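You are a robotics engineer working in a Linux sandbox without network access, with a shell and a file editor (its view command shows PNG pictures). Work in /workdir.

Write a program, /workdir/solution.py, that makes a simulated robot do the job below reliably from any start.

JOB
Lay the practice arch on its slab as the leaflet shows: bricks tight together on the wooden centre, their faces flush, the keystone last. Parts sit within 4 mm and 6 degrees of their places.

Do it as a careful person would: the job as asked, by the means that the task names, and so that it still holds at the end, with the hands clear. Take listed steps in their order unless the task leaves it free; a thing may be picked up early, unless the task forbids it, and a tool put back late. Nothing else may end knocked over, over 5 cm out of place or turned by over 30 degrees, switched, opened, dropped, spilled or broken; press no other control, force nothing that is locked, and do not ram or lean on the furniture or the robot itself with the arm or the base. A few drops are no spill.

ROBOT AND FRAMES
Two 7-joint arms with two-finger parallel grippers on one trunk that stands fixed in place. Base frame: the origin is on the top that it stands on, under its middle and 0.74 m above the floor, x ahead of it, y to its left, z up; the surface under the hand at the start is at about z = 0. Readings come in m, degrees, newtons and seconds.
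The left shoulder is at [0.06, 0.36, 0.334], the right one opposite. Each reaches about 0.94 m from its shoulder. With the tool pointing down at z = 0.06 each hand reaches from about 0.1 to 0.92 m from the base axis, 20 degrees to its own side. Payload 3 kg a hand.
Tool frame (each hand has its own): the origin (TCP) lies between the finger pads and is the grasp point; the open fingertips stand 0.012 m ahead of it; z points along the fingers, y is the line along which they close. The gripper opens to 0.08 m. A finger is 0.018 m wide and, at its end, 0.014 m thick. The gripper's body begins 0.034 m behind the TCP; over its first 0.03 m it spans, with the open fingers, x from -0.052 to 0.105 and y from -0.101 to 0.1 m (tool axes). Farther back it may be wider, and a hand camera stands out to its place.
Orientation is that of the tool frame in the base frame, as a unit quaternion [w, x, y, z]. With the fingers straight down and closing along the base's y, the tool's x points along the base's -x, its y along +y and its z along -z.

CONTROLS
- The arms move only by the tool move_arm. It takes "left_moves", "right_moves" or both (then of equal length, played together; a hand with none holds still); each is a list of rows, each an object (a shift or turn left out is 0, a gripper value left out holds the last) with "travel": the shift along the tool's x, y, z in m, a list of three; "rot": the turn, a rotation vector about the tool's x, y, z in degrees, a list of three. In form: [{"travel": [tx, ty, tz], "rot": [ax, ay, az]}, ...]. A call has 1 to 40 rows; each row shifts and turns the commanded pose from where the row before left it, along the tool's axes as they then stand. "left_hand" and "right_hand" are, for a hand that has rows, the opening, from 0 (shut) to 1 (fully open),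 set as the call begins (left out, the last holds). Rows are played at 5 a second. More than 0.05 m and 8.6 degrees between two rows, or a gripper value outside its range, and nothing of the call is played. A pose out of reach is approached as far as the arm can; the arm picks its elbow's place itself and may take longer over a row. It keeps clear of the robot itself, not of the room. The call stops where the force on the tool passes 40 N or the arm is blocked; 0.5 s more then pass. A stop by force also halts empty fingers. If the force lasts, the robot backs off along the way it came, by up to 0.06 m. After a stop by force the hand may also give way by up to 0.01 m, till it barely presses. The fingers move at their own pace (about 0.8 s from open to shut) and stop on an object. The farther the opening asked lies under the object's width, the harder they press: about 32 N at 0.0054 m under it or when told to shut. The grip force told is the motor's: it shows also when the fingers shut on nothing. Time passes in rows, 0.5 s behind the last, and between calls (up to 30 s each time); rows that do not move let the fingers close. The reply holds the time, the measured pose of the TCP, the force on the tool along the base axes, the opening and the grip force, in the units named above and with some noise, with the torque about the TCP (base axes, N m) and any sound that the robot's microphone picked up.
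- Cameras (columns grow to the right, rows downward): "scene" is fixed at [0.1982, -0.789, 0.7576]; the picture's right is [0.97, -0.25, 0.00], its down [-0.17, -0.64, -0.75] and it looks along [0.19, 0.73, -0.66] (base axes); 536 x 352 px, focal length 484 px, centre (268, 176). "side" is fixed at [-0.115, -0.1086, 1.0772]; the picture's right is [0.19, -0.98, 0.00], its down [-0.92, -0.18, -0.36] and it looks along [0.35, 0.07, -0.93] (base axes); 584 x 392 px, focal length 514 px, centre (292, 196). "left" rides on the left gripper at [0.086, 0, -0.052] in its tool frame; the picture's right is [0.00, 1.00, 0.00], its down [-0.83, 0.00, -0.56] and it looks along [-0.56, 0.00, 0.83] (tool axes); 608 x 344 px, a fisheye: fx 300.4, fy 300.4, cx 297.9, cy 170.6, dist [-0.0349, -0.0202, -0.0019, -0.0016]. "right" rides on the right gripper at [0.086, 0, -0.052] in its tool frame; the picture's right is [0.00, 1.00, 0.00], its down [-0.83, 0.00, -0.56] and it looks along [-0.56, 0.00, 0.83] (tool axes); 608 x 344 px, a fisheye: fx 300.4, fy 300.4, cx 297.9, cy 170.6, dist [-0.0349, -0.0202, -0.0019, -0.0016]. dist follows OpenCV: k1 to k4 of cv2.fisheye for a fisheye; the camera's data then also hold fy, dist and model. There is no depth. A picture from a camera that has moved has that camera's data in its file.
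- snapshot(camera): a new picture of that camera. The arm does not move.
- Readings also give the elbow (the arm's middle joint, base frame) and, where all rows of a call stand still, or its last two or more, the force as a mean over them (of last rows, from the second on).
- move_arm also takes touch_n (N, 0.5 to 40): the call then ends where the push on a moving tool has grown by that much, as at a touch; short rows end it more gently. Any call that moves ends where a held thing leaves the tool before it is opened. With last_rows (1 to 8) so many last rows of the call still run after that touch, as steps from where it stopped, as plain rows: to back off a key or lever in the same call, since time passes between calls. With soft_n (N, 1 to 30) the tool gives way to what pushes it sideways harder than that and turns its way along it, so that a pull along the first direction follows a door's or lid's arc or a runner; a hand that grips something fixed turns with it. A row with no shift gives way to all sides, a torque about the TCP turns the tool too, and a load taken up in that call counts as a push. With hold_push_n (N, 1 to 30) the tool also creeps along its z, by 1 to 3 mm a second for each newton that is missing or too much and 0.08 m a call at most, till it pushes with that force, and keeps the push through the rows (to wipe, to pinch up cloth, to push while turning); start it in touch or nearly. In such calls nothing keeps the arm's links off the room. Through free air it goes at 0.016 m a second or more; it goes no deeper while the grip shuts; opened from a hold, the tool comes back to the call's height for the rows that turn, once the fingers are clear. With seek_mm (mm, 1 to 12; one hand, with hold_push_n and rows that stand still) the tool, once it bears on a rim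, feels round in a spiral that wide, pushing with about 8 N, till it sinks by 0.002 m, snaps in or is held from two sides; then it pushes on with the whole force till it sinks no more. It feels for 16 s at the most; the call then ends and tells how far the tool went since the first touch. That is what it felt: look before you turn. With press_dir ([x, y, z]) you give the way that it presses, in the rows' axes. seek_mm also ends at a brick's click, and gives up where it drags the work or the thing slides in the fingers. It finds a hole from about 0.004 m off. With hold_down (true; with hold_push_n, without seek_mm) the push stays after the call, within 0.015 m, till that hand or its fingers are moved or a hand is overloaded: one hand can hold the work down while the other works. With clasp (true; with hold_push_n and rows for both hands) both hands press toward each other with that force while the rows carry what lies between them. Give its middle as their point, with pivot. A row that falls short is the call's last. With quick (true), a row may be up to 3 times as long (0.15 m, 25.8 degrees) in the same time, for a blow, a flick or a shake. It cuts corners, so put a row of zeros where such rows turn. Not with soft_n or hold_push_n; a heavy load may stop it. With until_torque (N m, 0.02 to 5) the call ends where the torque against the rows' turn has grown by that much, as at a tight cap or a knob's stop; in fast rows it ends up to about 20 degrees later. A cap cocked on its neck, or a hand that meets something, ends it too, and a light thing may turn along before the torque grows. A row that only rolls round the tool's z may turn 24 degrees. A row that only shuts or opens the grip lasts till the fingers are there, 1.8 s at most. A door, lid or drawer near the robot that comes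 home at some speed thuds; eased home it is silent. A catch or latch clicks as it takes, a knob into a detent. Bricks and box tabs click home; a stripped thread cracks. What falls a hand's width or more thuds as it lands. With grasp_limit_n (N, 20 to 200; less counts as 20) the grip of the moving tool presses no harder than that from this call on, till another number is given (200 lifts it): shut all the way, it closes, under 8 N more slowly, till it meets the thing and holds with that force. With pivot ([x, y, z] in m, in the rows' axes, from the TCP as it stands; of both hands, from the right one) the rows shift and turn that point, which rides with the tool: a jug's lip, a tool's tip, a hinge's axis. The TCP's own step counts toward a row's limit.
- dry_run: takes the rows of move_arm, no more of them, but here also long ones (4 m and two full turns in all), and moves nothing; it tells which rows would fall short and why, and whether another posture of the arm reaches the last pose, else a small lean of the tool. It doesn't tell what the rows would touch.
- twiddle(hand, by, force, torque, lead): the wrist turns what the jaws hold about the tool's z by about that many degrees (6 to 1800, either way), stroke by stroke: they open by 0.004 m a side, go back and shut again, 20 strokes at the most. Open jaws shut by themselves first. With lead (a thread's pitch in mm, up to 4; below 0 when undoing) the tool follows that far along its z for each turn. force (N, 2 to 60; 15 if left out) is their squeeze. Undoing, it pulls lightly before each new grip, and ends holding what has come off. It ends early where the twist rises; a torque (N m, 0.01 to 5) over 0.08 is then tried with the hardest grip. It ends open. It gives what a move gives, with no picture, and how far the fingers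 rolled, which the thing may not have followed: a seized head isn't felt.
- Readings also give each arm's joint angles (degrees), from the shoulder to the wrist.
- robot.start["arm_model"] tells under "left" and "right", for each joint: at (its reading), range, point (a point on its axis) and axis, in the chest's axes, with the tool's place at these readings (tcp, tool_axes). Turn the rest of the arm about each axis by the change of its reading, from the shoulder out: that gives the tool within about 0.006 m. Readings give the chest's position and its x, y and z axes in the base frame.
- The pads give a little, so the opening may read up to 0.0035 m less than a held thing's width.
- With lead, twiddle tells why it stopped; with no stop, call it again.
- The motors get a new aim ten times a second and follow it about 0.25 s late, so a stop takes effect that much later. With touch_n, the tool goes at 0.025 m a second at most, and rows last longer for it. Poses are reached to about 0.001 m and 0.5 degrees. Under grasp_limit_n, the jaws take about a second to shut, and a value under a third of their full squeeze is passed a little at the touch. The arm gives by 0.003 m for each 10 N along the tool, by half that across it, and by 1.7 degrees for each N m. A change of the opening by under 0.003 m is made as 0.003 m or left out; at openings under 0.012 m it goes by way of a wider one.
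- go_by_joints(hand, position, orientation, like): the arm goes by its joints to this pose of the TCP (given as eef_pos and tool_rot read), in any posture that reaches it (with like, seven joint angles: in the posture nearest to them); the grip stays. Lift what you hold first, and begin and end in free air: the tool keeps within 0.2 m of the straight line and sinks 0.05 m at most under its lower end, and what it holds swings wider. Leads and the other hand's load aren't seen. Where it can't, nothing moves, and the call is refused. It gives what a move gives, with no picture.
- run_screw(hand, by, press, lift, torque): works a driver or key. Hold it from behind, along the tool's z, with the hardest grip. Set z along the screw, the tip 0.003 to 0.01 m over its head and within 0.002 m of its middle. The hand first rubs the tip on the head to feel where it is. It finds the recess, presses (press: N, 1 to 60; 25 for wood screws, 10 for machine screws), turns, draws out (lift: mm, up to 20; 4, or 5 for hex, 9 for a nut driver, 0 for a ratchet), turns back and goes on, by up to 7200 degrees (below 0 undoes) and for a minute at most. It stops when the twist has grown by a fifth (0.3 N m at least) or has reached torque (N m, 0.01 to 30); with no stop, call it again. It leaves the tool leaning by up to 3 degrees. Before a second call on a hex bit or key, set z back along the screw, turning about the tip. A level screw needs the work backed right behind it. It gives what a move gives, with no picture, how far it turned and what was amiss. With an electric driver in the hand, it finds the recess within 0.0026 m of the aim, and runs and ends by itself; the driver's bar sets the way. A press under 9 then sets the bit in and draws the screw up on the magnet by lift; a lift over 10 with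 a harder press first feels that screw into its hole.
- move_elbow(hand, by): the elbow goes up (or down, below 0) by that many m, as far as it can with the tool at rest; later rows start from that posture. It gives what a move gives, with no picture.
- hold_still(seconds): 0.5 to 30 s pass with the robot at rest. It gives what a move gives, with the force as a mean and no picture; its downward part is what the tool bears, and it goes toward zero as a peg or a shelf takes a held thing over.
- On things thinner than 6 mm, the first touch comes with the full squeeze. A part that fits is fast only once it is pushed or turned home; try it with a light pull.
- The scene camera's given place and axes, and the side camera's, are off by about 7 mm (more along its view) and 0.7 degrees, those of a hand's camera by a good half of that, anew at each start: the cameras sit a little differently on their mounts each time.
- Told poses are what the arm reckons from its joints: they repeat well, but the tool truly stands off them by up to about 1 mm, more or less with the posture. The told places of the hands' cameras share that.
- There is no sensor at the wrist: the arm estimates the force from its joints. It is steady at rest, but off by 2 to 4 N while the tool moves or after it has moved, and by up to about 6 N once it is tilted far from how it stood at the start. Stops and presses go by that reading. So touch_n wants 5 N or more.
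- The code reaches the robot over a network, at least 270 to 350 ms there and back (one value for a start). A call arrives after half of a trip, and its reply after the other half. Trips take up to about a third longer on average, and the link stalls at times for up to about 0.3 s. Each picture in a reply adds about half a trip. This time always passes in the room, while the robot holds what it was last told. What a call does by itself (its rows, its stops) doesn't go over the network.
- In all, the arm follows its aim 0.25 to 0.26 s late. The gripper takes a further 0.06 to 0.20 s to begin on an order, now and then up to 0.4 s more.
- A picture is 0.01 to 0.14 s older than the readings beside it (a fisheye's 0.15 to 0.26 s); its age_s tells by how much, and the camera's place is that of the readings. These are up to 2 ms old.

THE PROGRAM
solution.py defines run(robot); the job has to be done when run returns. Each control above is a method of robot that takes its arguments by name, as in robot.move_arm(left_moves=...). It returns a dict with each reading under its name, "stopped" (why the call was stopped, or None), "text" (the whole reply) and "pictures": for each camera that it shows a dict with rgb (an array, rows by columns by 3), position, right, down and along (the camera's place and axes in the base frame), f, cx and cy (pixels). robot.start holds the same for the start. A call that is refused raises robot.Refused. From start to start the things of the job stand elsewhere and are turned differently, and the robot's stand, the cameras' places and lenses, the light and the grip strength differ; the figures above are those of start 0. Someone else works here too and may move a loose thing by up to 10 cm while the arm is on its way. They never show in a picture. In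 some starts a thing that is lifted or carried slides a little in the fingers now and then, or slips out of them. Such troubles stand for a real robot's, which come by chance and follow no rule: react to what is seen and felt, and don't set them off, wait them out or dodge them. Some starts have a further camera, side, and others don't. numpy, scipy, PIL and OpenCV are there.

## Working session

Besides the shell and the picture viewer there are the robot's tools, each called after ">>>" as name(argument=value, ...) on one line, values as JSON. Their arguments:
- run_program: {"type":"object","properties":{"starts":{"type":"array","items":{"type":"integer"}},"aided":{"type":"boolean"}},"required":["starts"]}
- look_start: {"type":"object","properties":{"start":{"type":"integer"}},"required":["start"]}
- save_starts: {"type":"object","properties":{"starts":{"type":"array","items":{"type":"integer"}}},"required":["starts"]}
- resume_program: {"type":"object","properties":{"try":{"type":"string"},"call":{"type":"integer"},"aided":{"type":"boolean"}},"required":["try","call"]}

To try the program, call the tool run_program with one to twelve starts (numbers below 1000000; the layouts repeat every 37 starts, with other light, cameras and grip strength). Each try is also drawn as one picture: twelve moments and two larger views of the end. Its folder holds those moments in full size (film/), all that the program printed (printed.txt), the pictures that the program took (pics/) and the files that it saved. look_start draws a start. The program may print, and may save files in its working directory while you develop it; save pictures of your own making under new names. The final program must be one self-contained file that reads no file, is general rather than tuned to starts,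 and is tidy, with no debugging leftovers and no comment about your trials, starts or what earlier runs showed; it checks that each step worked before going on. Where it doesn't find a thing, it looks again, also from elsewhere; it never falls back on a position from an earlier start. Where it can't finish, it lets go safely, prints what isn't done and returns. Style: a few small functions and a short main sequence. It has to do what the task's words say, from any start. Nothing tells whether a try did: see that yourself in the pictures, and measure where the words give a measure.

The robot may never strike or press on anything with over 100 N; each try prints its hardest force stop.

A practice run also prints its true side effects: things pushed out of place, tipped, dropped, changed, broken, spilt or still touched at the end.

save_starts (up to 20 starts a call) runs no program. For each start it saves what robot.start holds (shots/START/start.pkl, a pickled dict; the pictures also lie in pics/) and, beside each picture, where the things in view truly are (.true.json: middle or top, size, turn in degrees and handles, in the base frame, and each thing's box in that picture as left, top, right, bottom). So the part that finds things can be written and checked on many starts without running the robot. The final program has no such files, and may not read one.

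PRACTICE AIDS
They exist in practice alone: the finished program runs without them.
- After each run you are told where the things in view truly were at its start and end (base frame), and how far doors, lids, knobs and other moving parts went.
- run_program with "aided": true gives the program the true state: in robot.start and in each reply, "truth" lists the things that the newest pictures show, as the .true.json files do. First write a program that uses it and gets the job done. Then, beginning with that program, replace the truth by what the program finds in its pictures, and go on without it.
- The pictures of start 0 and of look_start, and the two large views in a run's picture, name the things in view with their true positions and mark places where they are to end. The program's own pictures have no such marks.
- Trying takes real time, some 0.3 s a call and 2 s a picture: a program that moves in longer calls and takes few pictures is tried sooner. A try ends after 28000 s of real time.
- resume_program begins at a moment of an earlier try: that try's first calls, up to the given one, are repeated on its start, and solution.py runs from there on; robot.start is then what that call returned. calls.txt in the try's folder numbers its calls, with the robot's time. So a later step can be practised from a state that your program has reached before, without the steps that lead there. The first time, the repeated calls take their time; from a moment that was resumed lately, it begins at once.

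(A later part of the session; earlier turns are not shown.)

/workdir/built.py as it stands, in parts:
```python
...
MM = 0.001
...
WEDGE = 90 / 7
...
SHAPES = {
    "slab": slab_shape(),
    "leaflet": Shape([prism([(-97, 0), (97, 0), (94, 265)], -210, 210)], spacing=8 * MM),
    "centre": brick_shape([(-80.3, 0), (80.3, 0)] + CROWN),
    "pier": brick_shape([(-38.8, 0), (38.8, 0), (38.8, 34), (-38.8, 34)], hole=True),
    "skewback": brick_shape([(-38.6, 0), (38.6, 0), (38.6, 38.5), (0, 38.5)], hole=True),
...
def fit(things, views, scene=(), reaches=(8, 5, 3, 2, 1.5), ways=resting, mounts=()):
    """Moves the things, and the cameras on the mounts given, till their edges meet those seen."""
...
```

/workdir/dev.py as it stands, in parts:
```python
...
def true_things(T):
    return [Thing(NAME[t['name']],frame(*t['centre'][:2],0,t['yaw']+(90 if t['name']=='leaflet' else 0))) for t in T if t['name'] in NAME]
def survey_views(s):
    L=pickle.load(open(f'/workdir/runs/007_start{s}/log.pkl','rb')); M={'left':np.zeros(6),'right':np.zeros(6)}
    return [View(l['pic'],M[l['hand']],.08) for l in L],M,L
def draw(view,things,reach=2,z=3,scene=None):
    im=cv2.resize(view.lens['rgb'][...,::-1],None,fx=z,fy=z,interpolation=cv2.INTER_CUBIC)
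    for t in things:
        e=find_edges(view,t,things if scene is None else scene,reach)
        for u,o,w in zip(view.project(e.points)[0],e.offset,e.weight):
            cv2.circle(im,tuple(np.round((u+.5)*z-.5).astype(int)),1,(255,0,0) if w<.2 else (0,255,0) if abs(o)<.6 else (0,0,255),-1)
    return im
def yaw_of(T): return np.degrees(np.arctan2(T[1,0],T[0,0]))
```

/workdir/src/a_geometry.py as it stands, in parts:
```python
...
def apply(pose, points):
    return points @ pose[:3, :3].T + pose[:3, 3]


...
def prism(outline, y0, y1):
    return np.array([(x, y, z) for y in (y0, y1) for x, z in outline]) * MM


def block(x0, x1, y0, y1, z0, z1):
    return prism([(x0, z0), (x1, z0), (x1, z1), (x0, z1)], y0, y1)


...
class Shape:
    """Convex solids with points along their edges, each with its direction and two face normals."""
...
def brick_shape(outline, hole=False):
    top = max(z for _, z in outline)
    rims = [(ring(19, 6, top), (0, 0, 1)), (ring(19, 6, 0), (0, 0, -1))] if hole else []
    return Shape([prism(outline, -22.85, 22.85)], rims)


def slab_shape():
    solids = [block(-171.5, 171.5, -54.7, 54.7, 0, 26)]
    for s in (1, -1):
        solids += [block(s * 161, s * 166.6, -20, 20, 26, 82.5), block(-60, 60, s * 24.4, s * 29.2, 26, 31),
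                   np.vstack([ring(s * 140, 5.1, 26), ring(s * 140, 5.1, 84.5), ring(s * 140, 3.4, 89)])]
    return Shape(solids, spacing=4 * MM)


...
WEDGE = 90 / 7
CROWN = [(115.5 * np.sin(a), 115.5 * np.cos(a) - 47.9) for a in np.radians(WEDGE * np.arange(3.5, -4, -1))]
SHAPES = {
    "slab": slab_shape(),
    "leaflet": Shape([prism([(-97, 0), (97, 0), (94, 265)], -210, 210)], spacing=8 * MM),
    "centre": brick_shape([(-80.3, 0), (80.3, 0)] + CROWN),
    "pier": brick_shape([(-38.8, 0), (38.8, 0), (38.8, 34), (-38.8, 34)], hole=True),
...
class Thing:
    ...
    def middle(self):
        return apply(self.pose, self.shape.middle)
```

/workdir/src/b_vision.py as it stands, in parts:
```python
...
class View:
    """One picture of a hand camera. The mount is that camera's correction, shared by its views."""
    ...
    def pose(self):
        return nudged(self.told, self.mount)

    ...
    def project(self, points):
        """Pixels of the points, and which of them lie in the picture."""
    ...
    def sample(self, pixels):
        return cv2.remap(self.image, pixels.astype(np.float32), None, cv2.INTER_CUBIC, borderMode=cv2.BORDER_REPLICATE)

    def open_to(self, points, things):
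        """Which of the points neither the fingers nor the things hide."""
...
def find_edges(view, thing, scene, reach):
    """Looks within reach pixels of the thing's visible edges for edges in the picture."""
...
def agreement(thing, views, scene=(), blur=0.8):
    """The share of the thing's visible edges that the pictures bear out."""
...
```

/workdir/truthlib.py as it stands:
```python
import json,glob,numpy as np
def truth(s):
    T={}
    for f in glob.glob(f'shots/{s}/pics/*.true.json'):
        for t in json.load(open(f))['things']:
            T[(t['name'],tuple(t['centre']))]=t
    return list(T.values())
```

```bash
cd /workdir && cat > t2.py <<'E'
from dev import *
V,M,L=survey_views(0)
T=true_things(truth(0)); P=[t for t in T if t.kind!='leaflet']
t=time.time(); fit(P,V,T,(10,8,5,3,2,1.5,1.5),mounts=list(M.values())); print(time.time()-t,{k:v*1000 for k,v in M.items()})
for a,b in zip(T,true_things(truth(0))): print(a.kind,(a.pose[:3,3]-b.pose[:3,3])*1000,round(yaw_of(a.pose)-yaw_of(b.pose),1),round(agreement(a,V,T),2))
cv2.imwrite('v/a.png',np.vstack([draw(V[i],T) for i in (4,7)]))
E
python t2.py
```

```text
1.970205307006836 {'left': array([ 1.96, -3.36, -0.36, -2.9 ,  8.49, -5.89]), 'right': array([ 2.52, -0.73, -4.02,  3.32,  0.14,  4.79])}
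slab [-0.02 -0.8   0.  ] 0.3 0.7
centre [-0.09 -2.04  0.  ] -0.5 0.74
pier [-0.83 -1.28  0.  ] -0.1 0.72
skewback [-0.25 -0.48  0.  ] 0.2 0.74
pier [-0.91 -1.15  0.  ] -0.4 0.8
skewback [-0.67 -0.51  0.  ] -0.5 0.73
brick [-0.68 -1.19  0.  ] -0.2 0.71
brick [-1.08 -0.35  0.  ] 0.1 0.71
brick [-0.59 -0.45  0.  ] -0.8 0.77
brick [-0.84 -0.72  0.  ] -0.3 0.69
brick [-0.18 -0.95  0.  ] -0.1 0.75
brick [-1.41 -1.02  0.  ] -0.3 0.76
keystone [-0.19 -1.24  0.  ] 0.2 0.79
leaflet [0. 0. 0.] 0.0 0.34
```

View /workdir/v/a.png

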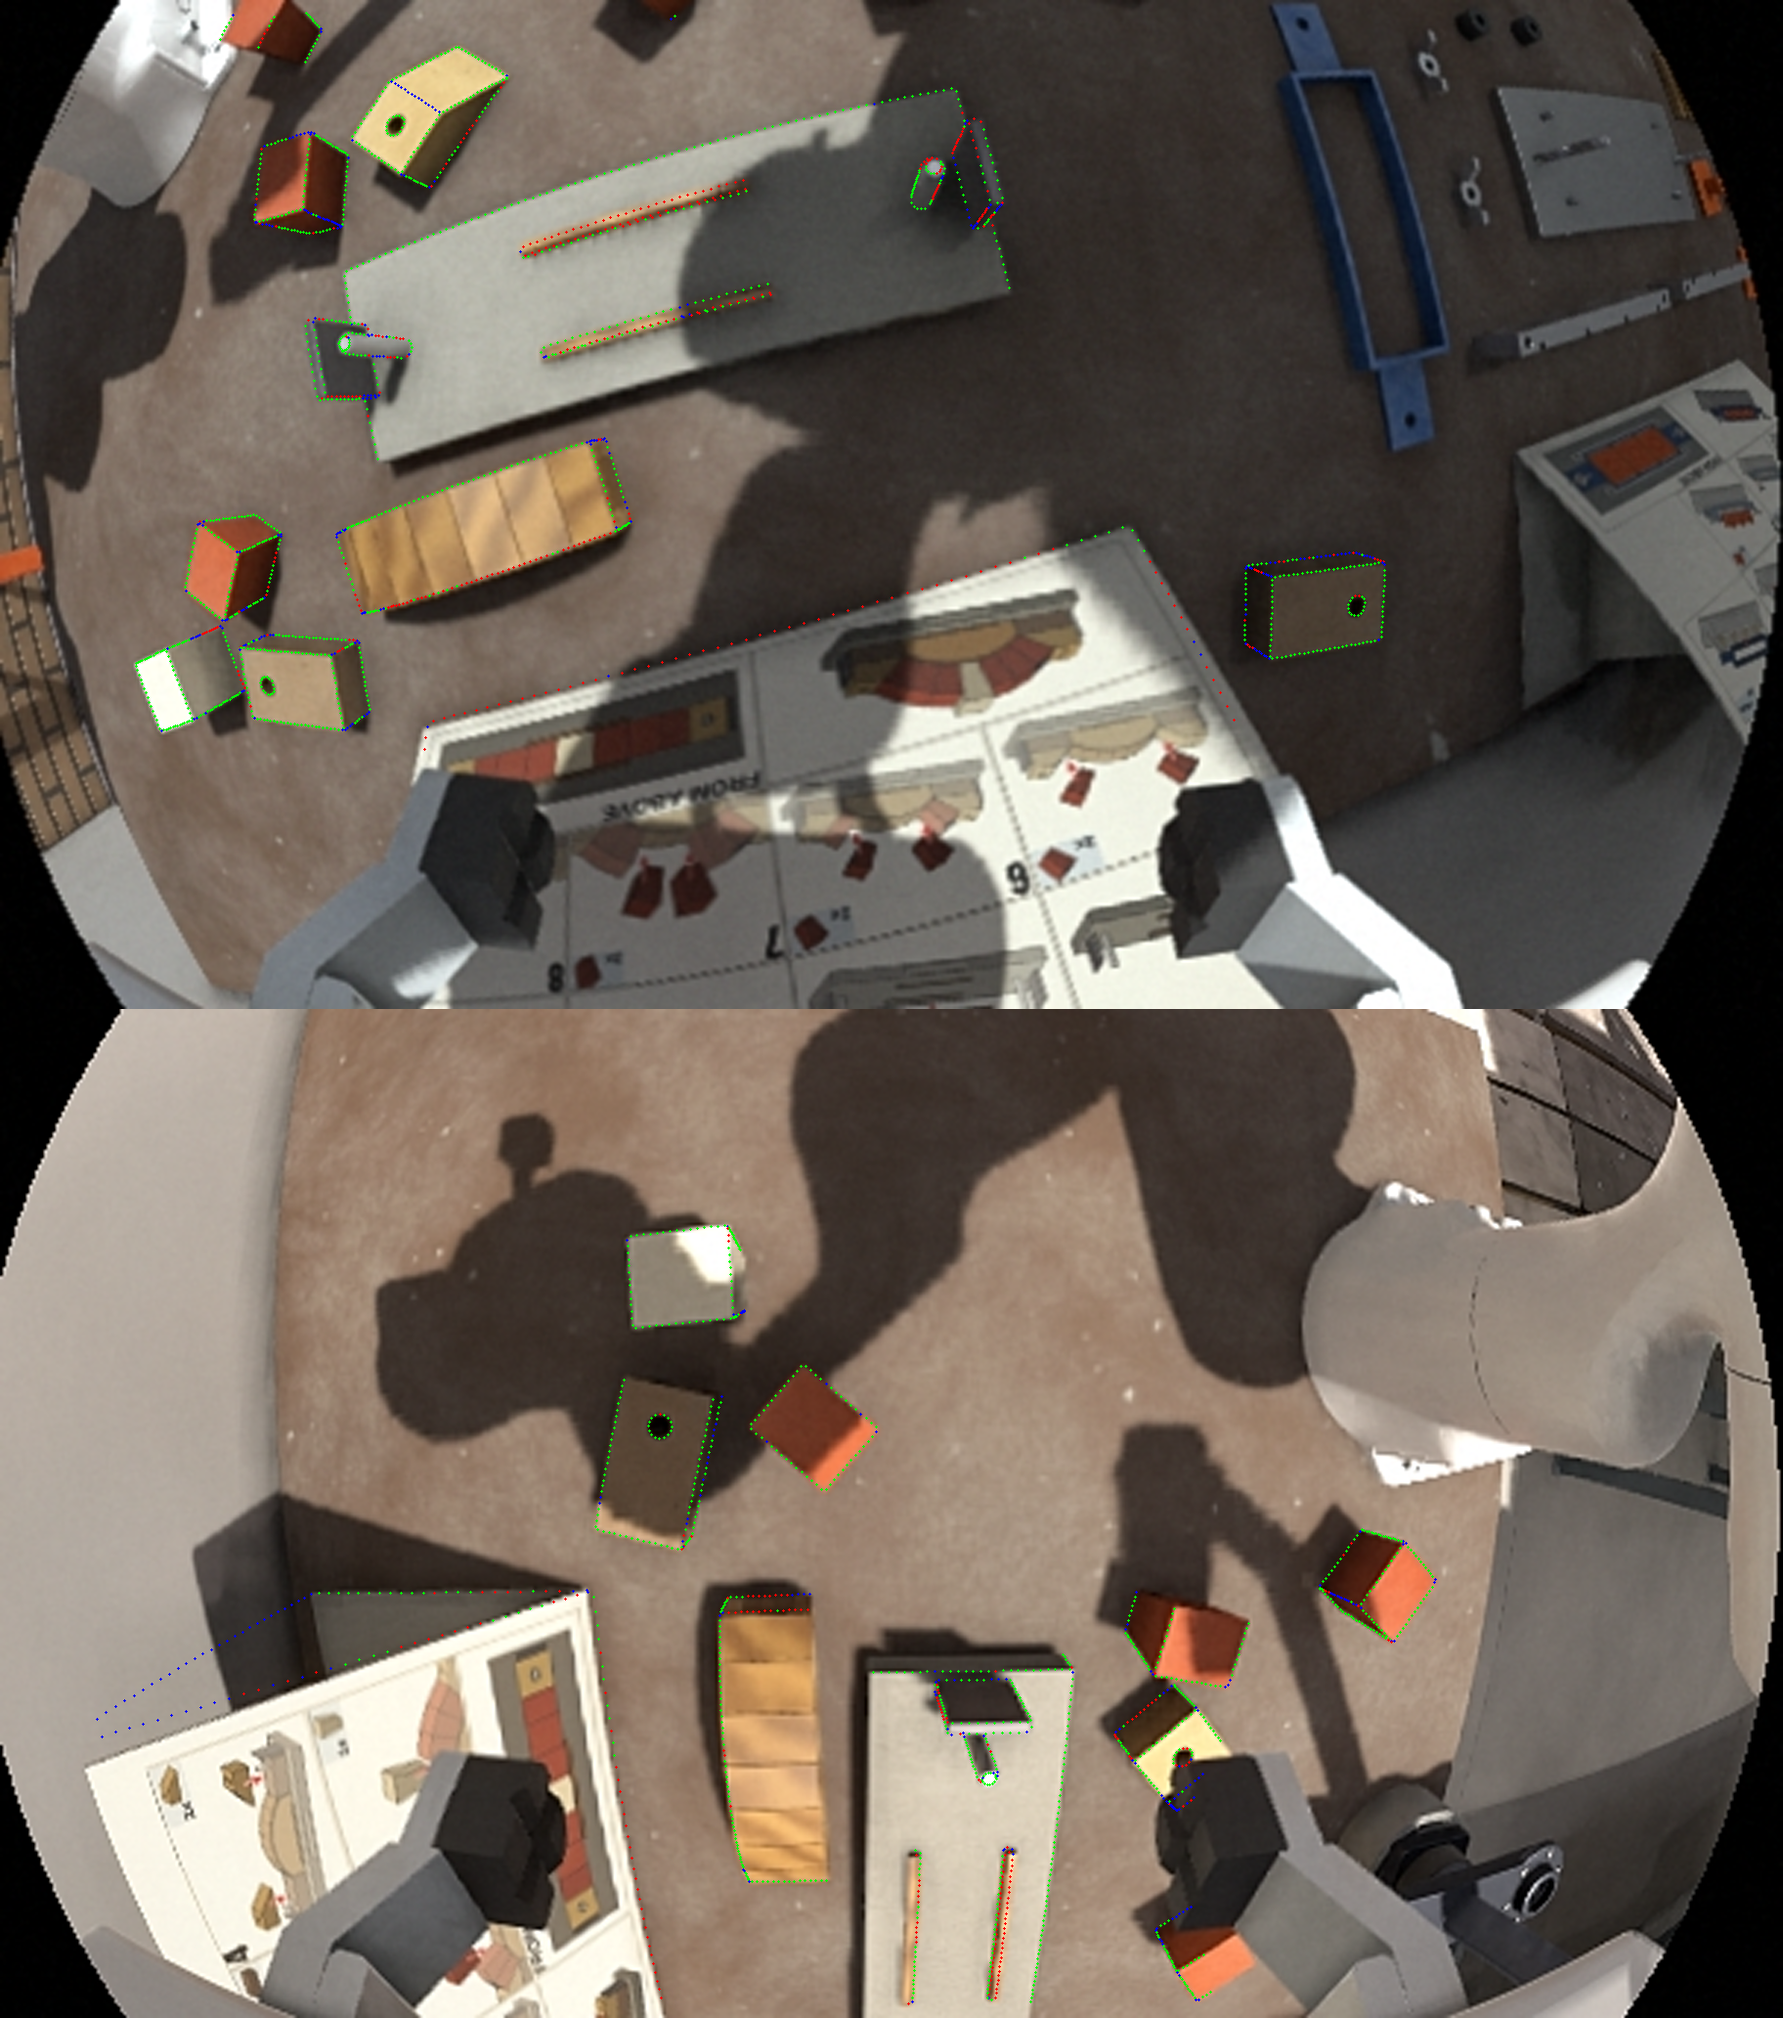

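```bash
cd /workdir && cat > t3.py <<'E'
from dev import *
L=pickle.load(open('runs/005_start0/log.pkl','rb'))[:27]; m=np.array([2.5,-.7,-4,3.3,.1,4.8])/1000
V=[View(l['pic'],m,.08) for l in L]
T=true_things(truth(0)); P=[t for t in T if t.kind!='leaflet']
fit(P,V,T,(8,5,3,2,1.5,1.5),mounts=[m]); print(m*1000)
for a,b in zip(T,true_things(truth(0))): print(a.kind,(a.pose[:3,3]-b.pose[:3,3])*1000,round(yaw_of(a.pose)-yaw_of(b.pose),1),round(agreement(a,V,T),2))
for i,v in enumerate(V):
    cv2.imwrite(f'v/m{i}.png',draw(v,T)); print(i,[(t.kind,round(norm(t.middle-v.pose[:3,3]),2)) for t in T[:2] if v.project(t.middle[None])[1][0]])
pickle.dump((m,[(t.kind,t.pose) for t in T]),open('v/fit005.pkl','wb'))
E
python t3.py
```

```text
[ 2.15 -1.13 -3.61  3.61  0.43  5.43]
slab [ 0.01 -0.85  0.  ] 0.3 0.72
centre [ 0.06 -1.49  0.  ] -0.5 0.73
pier [-0.75 -2.51  0.  ] -0.4 0.51
skewback [ 0.12 -0.89  0.  ] 0.3 0.78
pier [-1.01 -0.86  0.  ] -0.4 0.83
skewback [-0.64 -0.35  0.  ] -0.6 0.79
brick [-0.31 -1.14  0.  ] -0.7 0.81
brick [-0.52 -0.7   0.  ] 0.1 0.83
brick [-0.03 -0.75  0.  ] -0.4 0.84
brick [-0.94 -0.44  0.  ] -0.1 0.81
brick [-0.26 -0.61  0.  ] -0.1 0.79
brick [-1.18 -0.83  0.  ] -0.7 0.79
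keystone [-0.44 -0.78  0.  ] 0.2 0.75
leaflet [0. 0. 0.] 0.0 0.46
0 []
1 [('centre', np.float64(0.22))]
2 [('centre', np.float64(0.31))]
3 [('centre', np.float64(0.35))]
4 [('slab', np.float64(0.46)), ('centre', np.float64(0.32))]
5 [('slab', np.float64(0.31)), ('centre', np.float64(0.21))]
6 [('slab', np.float64(0.31)), ('centre', np.float64(0.21))]
7 [('slab', np.float64(0.24)), ('centre', np.float64(0.21))]
8 [('slab', np.float64(0.21)), ('centre', np.float64(0.21))]
9 [('centre', np.float64(0.21))]
10 [('centre', np.float64(0.25))]
11 [('slab', np.float64(0.24)), ('centre', np.float64(0.27))]
12 [('slab', np.float64(0.29)), ('centre', np.float64(0.26))]
13 [('slab', np.float64(0.29)), ('centre', np.float64(0.22))]
14 [('slab', np.float64(0.24))]
15 [('slab', np.float64(0.24)), ('centre', np.float64(0.28))]
16 [('slab', np.float64(0.24)), ('centre', np.float64(0.32))]
17 [('slab', np.float64(0.24)), ('centre', np.float64(0.37))]
18 []
19 [('slab', np.float64(0.2))]
20 []
21 [('slab', np.float64(0.24))]
22 [('slab', np.float64(0.29)), ('centre', np.float64(0.31))]
23 [('slab', np.float64(0.3)), ('centre', np.float64(0.36))]
24 [('slab', np.float64(0.29)), ('centre', np.float64(0.39))]
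25 [('slab', np.float64(0.22))]
26 []
```

```bash
cd /workdir && python -c "
import cv2,numpy as np
cv2.imwrite('v/a.png',np.vstack([cv2.imread(f'v/m{i}.png') for i in (7,8)]))"
```

```text
(no output)
```

View /workdir/v/a.png

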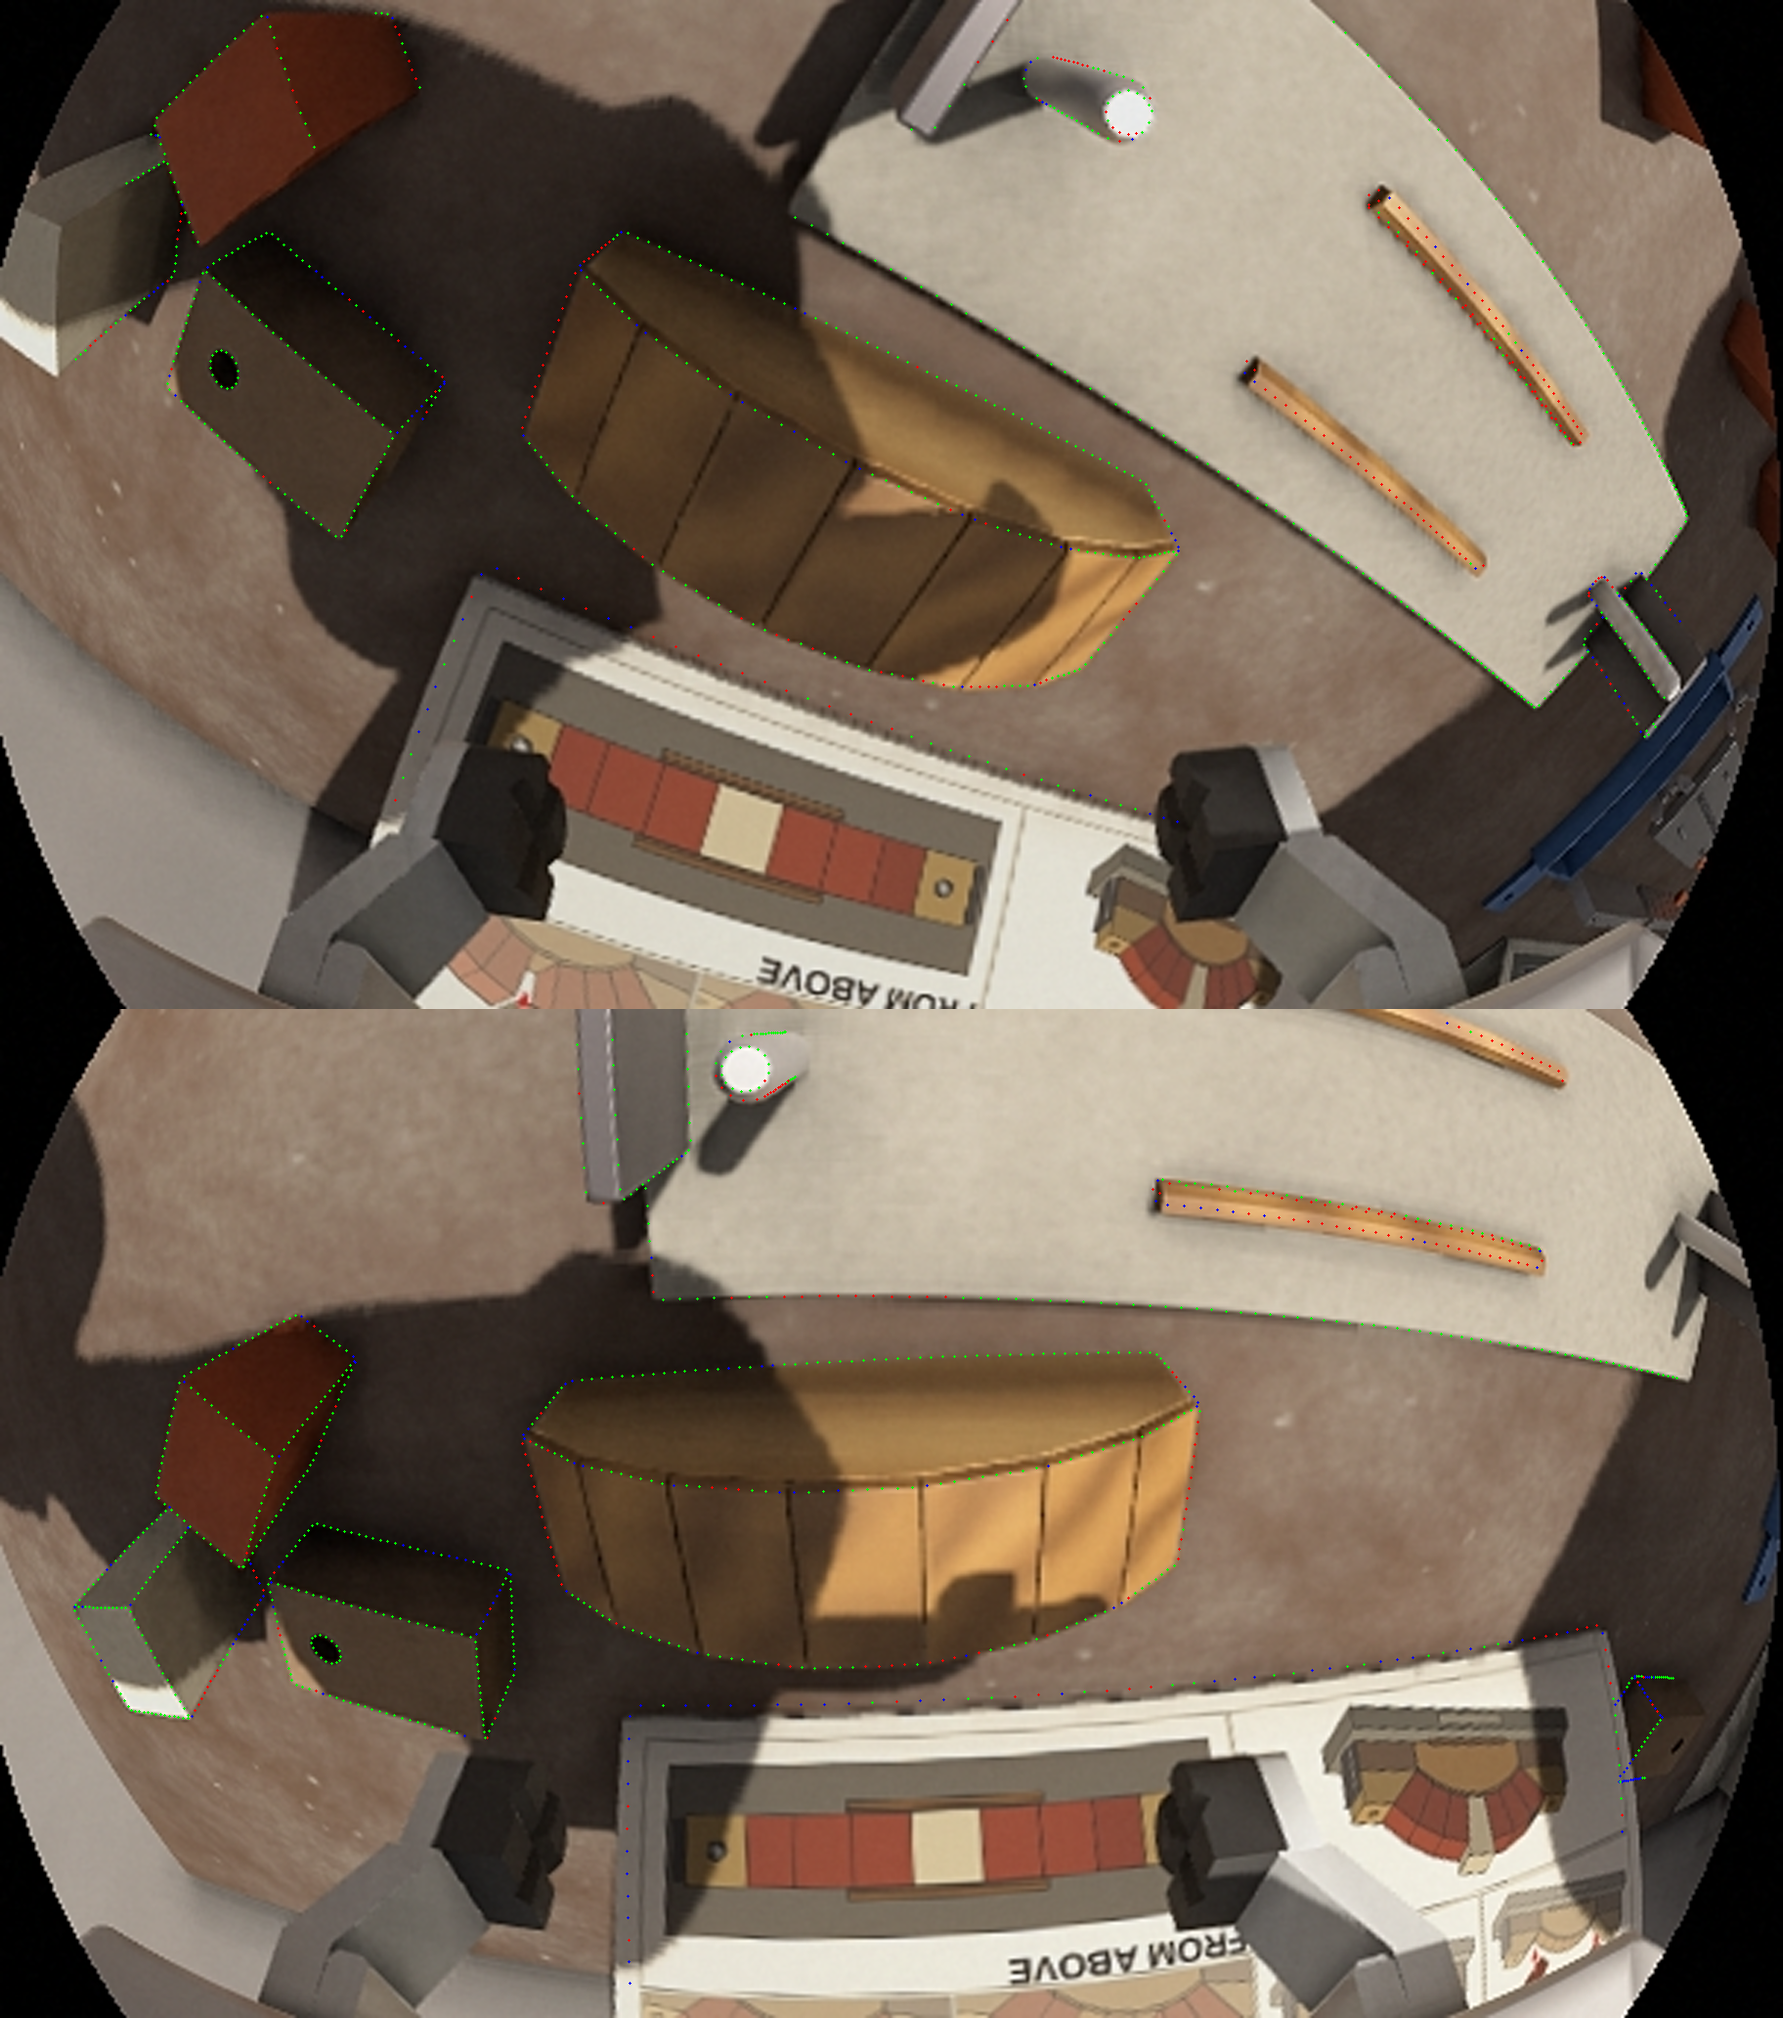

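```bash
cd /workdir && cat > t4.py <<'E'
from dev import *
L=pickle.load(open('runs/005_start0/log.pkl','rb'))[:27]; m,TP=pickle.load(open('v/fit005.pkl','rb'))
V=[View(l['pic'],m,.08) for l in L]; T=[Thing(k,p) for k,p in TP]
def score(t,views,blur):
    return np.sum([ (lambda e:e.weight@np.exp(-.5*(e.offset/blur)**2))(find_edges(v,t,T,2*blur+.5)) for v in views])/sum(len(find_edges(v,t,T,1).weight) for v in views)
def tune(t,build,P,views,steps=(2,1,.5,.25,.12),refit=True):
    for st in steps:
        blur=max(.4,st*.8)
        def f(P): t.shape=build(**P); return score(t,views,blur)
        best=f(P)
        for k in P:
            for sgn in(1,-1):
                while True:
                    Q=dict(P); Q[k]+=sgn*st; s=f(Q)
                    if s>best: best,P=s,Q
                    else: break
        t.shape=build(**P)
        if refit: fit([t],views,T,(2,1.5))
        print(st,round(best,3),{k:round(v,2) for k,v in P.items()},flush=True)
def rails(l,y0,y1,z): return Shape([block(-l,l,s*y0,s*y1,26,z) for s in(1,-1)])
tune(T[0],rails,dict(l=60,y0=24.4,y1=29.2,z=34),V[5:24],refit=False)
T[0].shape=SHAPES['slab']
def centre(l,r,top,a,d):
    an=np.radians((WEDGE+a/10)*np.arange(3.5,-4,-1)); r=l/np.sin(an[0])
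    return Shape([prism([(-l,0),(l,0)]+[(r*np.sin(x),top+r*(np.cos(x)-np.cos(an[3]))) for x in an],-d,d)])
tune(T[1],centre,dict(l=80.,r=0,top=67.,a=0,d=22.85),V[1:14],steps=(1,.5,.25,.12))
E
python t4.py
```

```text
2 0.793 {'l': 60, 'y0': 26.4, 'y1': 31.2, 'z': 32}
1 0.69 {'l': 59, 'y0': 26.4, 'y1': 31.2, 'z': 33}
0.5 0.561 {'l': 59.5, 'y0': 26.4, 'y1': 30.7, 'z': 33}
0.25 0.58 {'l': 59.5, 'y0': 26.4, 'y1': 30.95, 'z': 32.75}
0.12 0.588 {'l': 59.74, 'y0': 26.52, 'y1': 30.95, 'z': 32.75}
1 0.705 {'l': 80.0, 'r': 0, 'top': 67.0, 'a': -3, 'd': 22.85}
0.5 0.587 {'l': 80.0, 'r': 0, 'top': 67.0, 'a': -3, 'd': 22.85}
0.25 0.592 {'l': 80.25, 'r': 0, 'top': 67.0, 'a': -2.5, 'd': 22.85}
0.12 0.6 {'l': 80.13, 'r': 0, 'top': 67.12, 'a': -2.26, 'd': 22.85}
```

```bash
cd /workdir && cat > t5.py <<'E'
from dev import *
import itertools
D=[]
for s in (0,1,3,7):
    V,M,L=survey_views(s); T=true_things(truth(s)); P=[t for t in T if t.kind!='leaflet']
    fit(P,V,T,(10,8,5,3,2,1.5),mounts=list(M.values()))
    D.append((V,[t for t in T if t.kind=='leaflet'][0]))
def build(x0,z0,x1,z1,w): return Shape([prism([(x0,z0),(x1,z1),(x1+.5,z1-.5),(x0+.5,z0-.5)],-w,w)],spacing=8*MM)
def f(P,blur):
    a=b=0
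    for V,t in D:
        t.shape=build(**P)
        for v in V:
            e=find_edges(v,t,[],2*blur+.5); a+=e.weight@np.exp(-.5*(e.offset/blur)**2); b+=len(e.weight)
    return a/b
best=max(((f(dict(x0=-96,z0=4,x1=x1,z1=264,w=210),2),x1) for x1 in range(40,101,5))); print(best)
P=dict(x0=-96,z0=4,x1=best[1],z1=264,w=210)
for st in (4,2,1,1,.5):
    blur=max(.7,st*.6); best=f(P,blur)
    for k in P:
        for sgn in(1,-1):
            while True:
                Q=dict(P); Q[k]+=sgn*st; s=f(Q,blur)
                if s>best: best,P=s,Q
                else: break
    for V,t in D: t.shape=build(**P); fit([t],V,[],(3,2))
    print(st,round(best,3),P,flush=True)
E
python t5.py
```

```text
(np.float64(0.9105074557445274), 50)
4 0.929 {'x0': -96, 'z0': 4, 'x1': 50, 'z1': 264, 'w': 210}
2 0.938 {'x0': -96, 'z0': 4, 'x1': 52, 'z1': 266, 'w': 210}
1 0.894 {'x0': -96, 'z0': 4, 'x1': 53, 'z1': 266, 'w': 210}
1 0.896 {'x0': -96, 'z0': 4, 'x1': 53, 'z1': 266, 'w': 210}
0.5 0.901 {'x0': -96, 'z0': 4.5, 'x1': 53.5, 'z1': 266, 'w': 210}
```

```bash
cd /workdir && python - <<'E'
s=open('src/a_geometry.py').read()
s=s.replace("block(-60, 60, s * 24.4, s * 29.2, 26, 31)","block(-59.8, 59.8, s * 26.5, s * 31, 26, 32.8)")
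s=s.replace("CROWN = [(115.5 * np.sin(a), 115.5 * np.cos(a) - 47.9) for a in np.radians(WEDGE * np.arange(3.5, -4, -1))]",
"CROWN = [(115.8 * np.sin(a), 115.8 * np.cos(a) - 48) for a in np.radians(WEDGE * np.arange(-2.5, 3))]")
s=s.replace("brick_shape([(-80.3, 0), (80.3, 0)] + CROWN)","brick_shape([(-80.15, 0), (80.15, 0), (-80.15, 35.1), (80.15, 35.1)] + CROWN)")
s=s.replace("prism([(-97, 0), (97, 0), (94, 265)], -210, 210)], spacing=8 * MM)","prism([(-96, 4), (53, 266), (54, 265), (-95, 3)], -210, 210)], spacing=8 * MM)")
open('src/a_geometry.py','w').write(s)
E
cat > t6.py <<'E'
from dev import *
import re
def run_truth(s):
    return truth(s)
out=[]
for s in (0,1,2,3,4,5,6,7,8,13,17,23):
    V,M,L=survey_views(s); T=true_things(truth(s)); P=[t for t in T if t.kind!='leaflet']
    fit(P,V,T,(10,8,5,3,2,1.5),mounts=list(M.values()))
    print(s,len(P),*(np.round(m*1000,1) for m in M.values()),'agree',np.round(sorted(agreement(t,V,T) for t in P),2)[[0,1,-1]], 'off',np.mean([a.pose[:2,3]-b.pose[:2,3] for a,b in zip(T,true_things(truth(s)))],0)*1000)
    for t in P:
        sh=t.shape; up=np.maximum(sh.first[:,2],sh.second[:,2])>.5
        pts=sh.points[up]; 
        if t.kind=='slab': pts=pts[pts[:,2]<.027]
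        pts=apply(t.pose,pts*.8+.2*pts.mean(0)); pts[:,2]+=.002
        ring_=apply(t.pose,sh.points[sh.points[:,2]<.001]*1.5 if t.kind!='slab' else sh.points[sh.points[:,2]<.001]*1.2)
        for i,v in enumerate(V):
            c=[]
            for p in(pts,ring_):
                uv,ok=v.project(p); ok&=v.open_to(p,[x for x in T if x is not t or p is ring_])
                if ok.mean()>.4: c.append(np.median(v.sample(uv[ok][None])[0],0))
            if len(c)==2: out.append((s,i//5,t.kind,*c))
pickle.dump(out,open('v/col.pkl','wb'))
col={'slab':(128,128,128),'centre':(0,140,255),'pier':(160,60,20),'skewback':(0,200,200),'brick':(0,0,255),'keystone':(0,160,0)}
im=np.full((700,1600,3),255,np.uint8)
for s,h,k,c,r in out:
    f=lambda c:np.array([np.log((c[0]+5)/(c[1]+5)),np.log((c[1]+5)/(c[2]+5))])
    a=f(c); b=f(c)-f(r)
    cv2.circle(im,(int(150+a[0]*550),int(600-a[1]*550)),2,col[k],-1); cv2.circle(im,(int(150+f(r)[0]*550),int(600-f(r)[1]*550)),1,(0,0,0),-1)
    cv2.circle(im,(int(1100+b[0]*550),int(520-b[1]*550)),2,col[k],-1)
for x,y in((150,600),(1100,520)):
    for d in np.arange(-.2,1,.2): cv2.line(im,(int(x+d*550),y-5),(int(x+d*550),y+5),(0,0,0)); cv2.line(im,(x-5,int(y-d*550)),(x+5,int(y-d*550)),(0,0,0))
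cv2.imwrite('v/a.png',im)
E
python t6.py
```

```text
0 13 [ 2.  -3.4 -0.4 -3.1  8.5 -5.9] [ 2.4 -0.7 -4.   3.3  0.3  4.8] agree [0.69 0.7  0.8 ] off [-0.56 -0.83]
1 13 [ 0.8  5.  -1.1  5.4  5.3 -3.1] [ 1.8 -1.2 -4.9 -4.6 -8.5 -1.8] agree [0.67 0.67 0.78] off [0.05 0.52]
2 13 [  1.1   0.3 -11.6  -3.6   6.3  -1. ] [ 2.6 -0.4 -0.4  5.9  2.   5.6] agree [0.74 0.74 0.85] off [-0.22  0.54]
3 13 [-0.7  2.   7.1  2.3  4.4 -3.7] [-2.1  0.3 -4.9 -4.8  0.4  2.2] agree [0.65 0.68 0.8 ] off [-1.11 -0.41]
4 13 [ 0.1 -0.4  3.2  5.3 -2.7 -5.3] [ 0.7 -2.2 -6.7 -7.1  0.3 -2.9] agree [0.71 0.73 0.81] off [ 0.14 -1.81]
5 13 [ 4.8  2.   4.6 -5.6  8.2  3.3] [ 1.3 -3.6  4.7 -8.  -2.7 -1.3] agree [0.58 0.65 0.8 ] off [0.34 0.18]
6 13 [ 0.4 -0.7 -9.5 -8.5  6.7  2.1] [ 1.4  1.4 -3.2 -5.7 -1.6  8.5] agree [0.57 0.65 0.8 ] off [-0.16  0.06]
7 13 [-3.   2.2 10.3  3.4 -0.  -0.4] [ 2.   4.6  0.9 -2.   2.2  5.9] agree [0.64 0.64 0.83] off [-0.11  0.35]
8 13 [ 3.2  2.3  4.5 -2.5  3.3  1.5] [-1.7  0.7 -0.9 -2.6  2.   3.9] agree [0.64 0.67 0.86] off [ 0.4  -0.03]
13 13 [ 6.1 -0.6 -2.6 -3.5 -1.9  7.3] [ 0.5  1.2  1.6  2.   4.1 10.1] agree [0.65 0.65 0.78] off [-1.56 -0.57]
17 13 [-0.2  0.3 -7.3 -3.8 -2.1 -6.1] [ 2.3  0.6  5.7  3.4  2.3 -0.8] agree [0.65 0.65 0.8 ] off [-0.01  0.12]
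23 13 [-0.2  0.7 -6.1  1.6  3.5 -4.3] [ 2.7 -1.8 -0.5 -4.7  6.5 -8. ] agree [0.65 0.68 0.8 ] off [ 0.96 -1.02]
```

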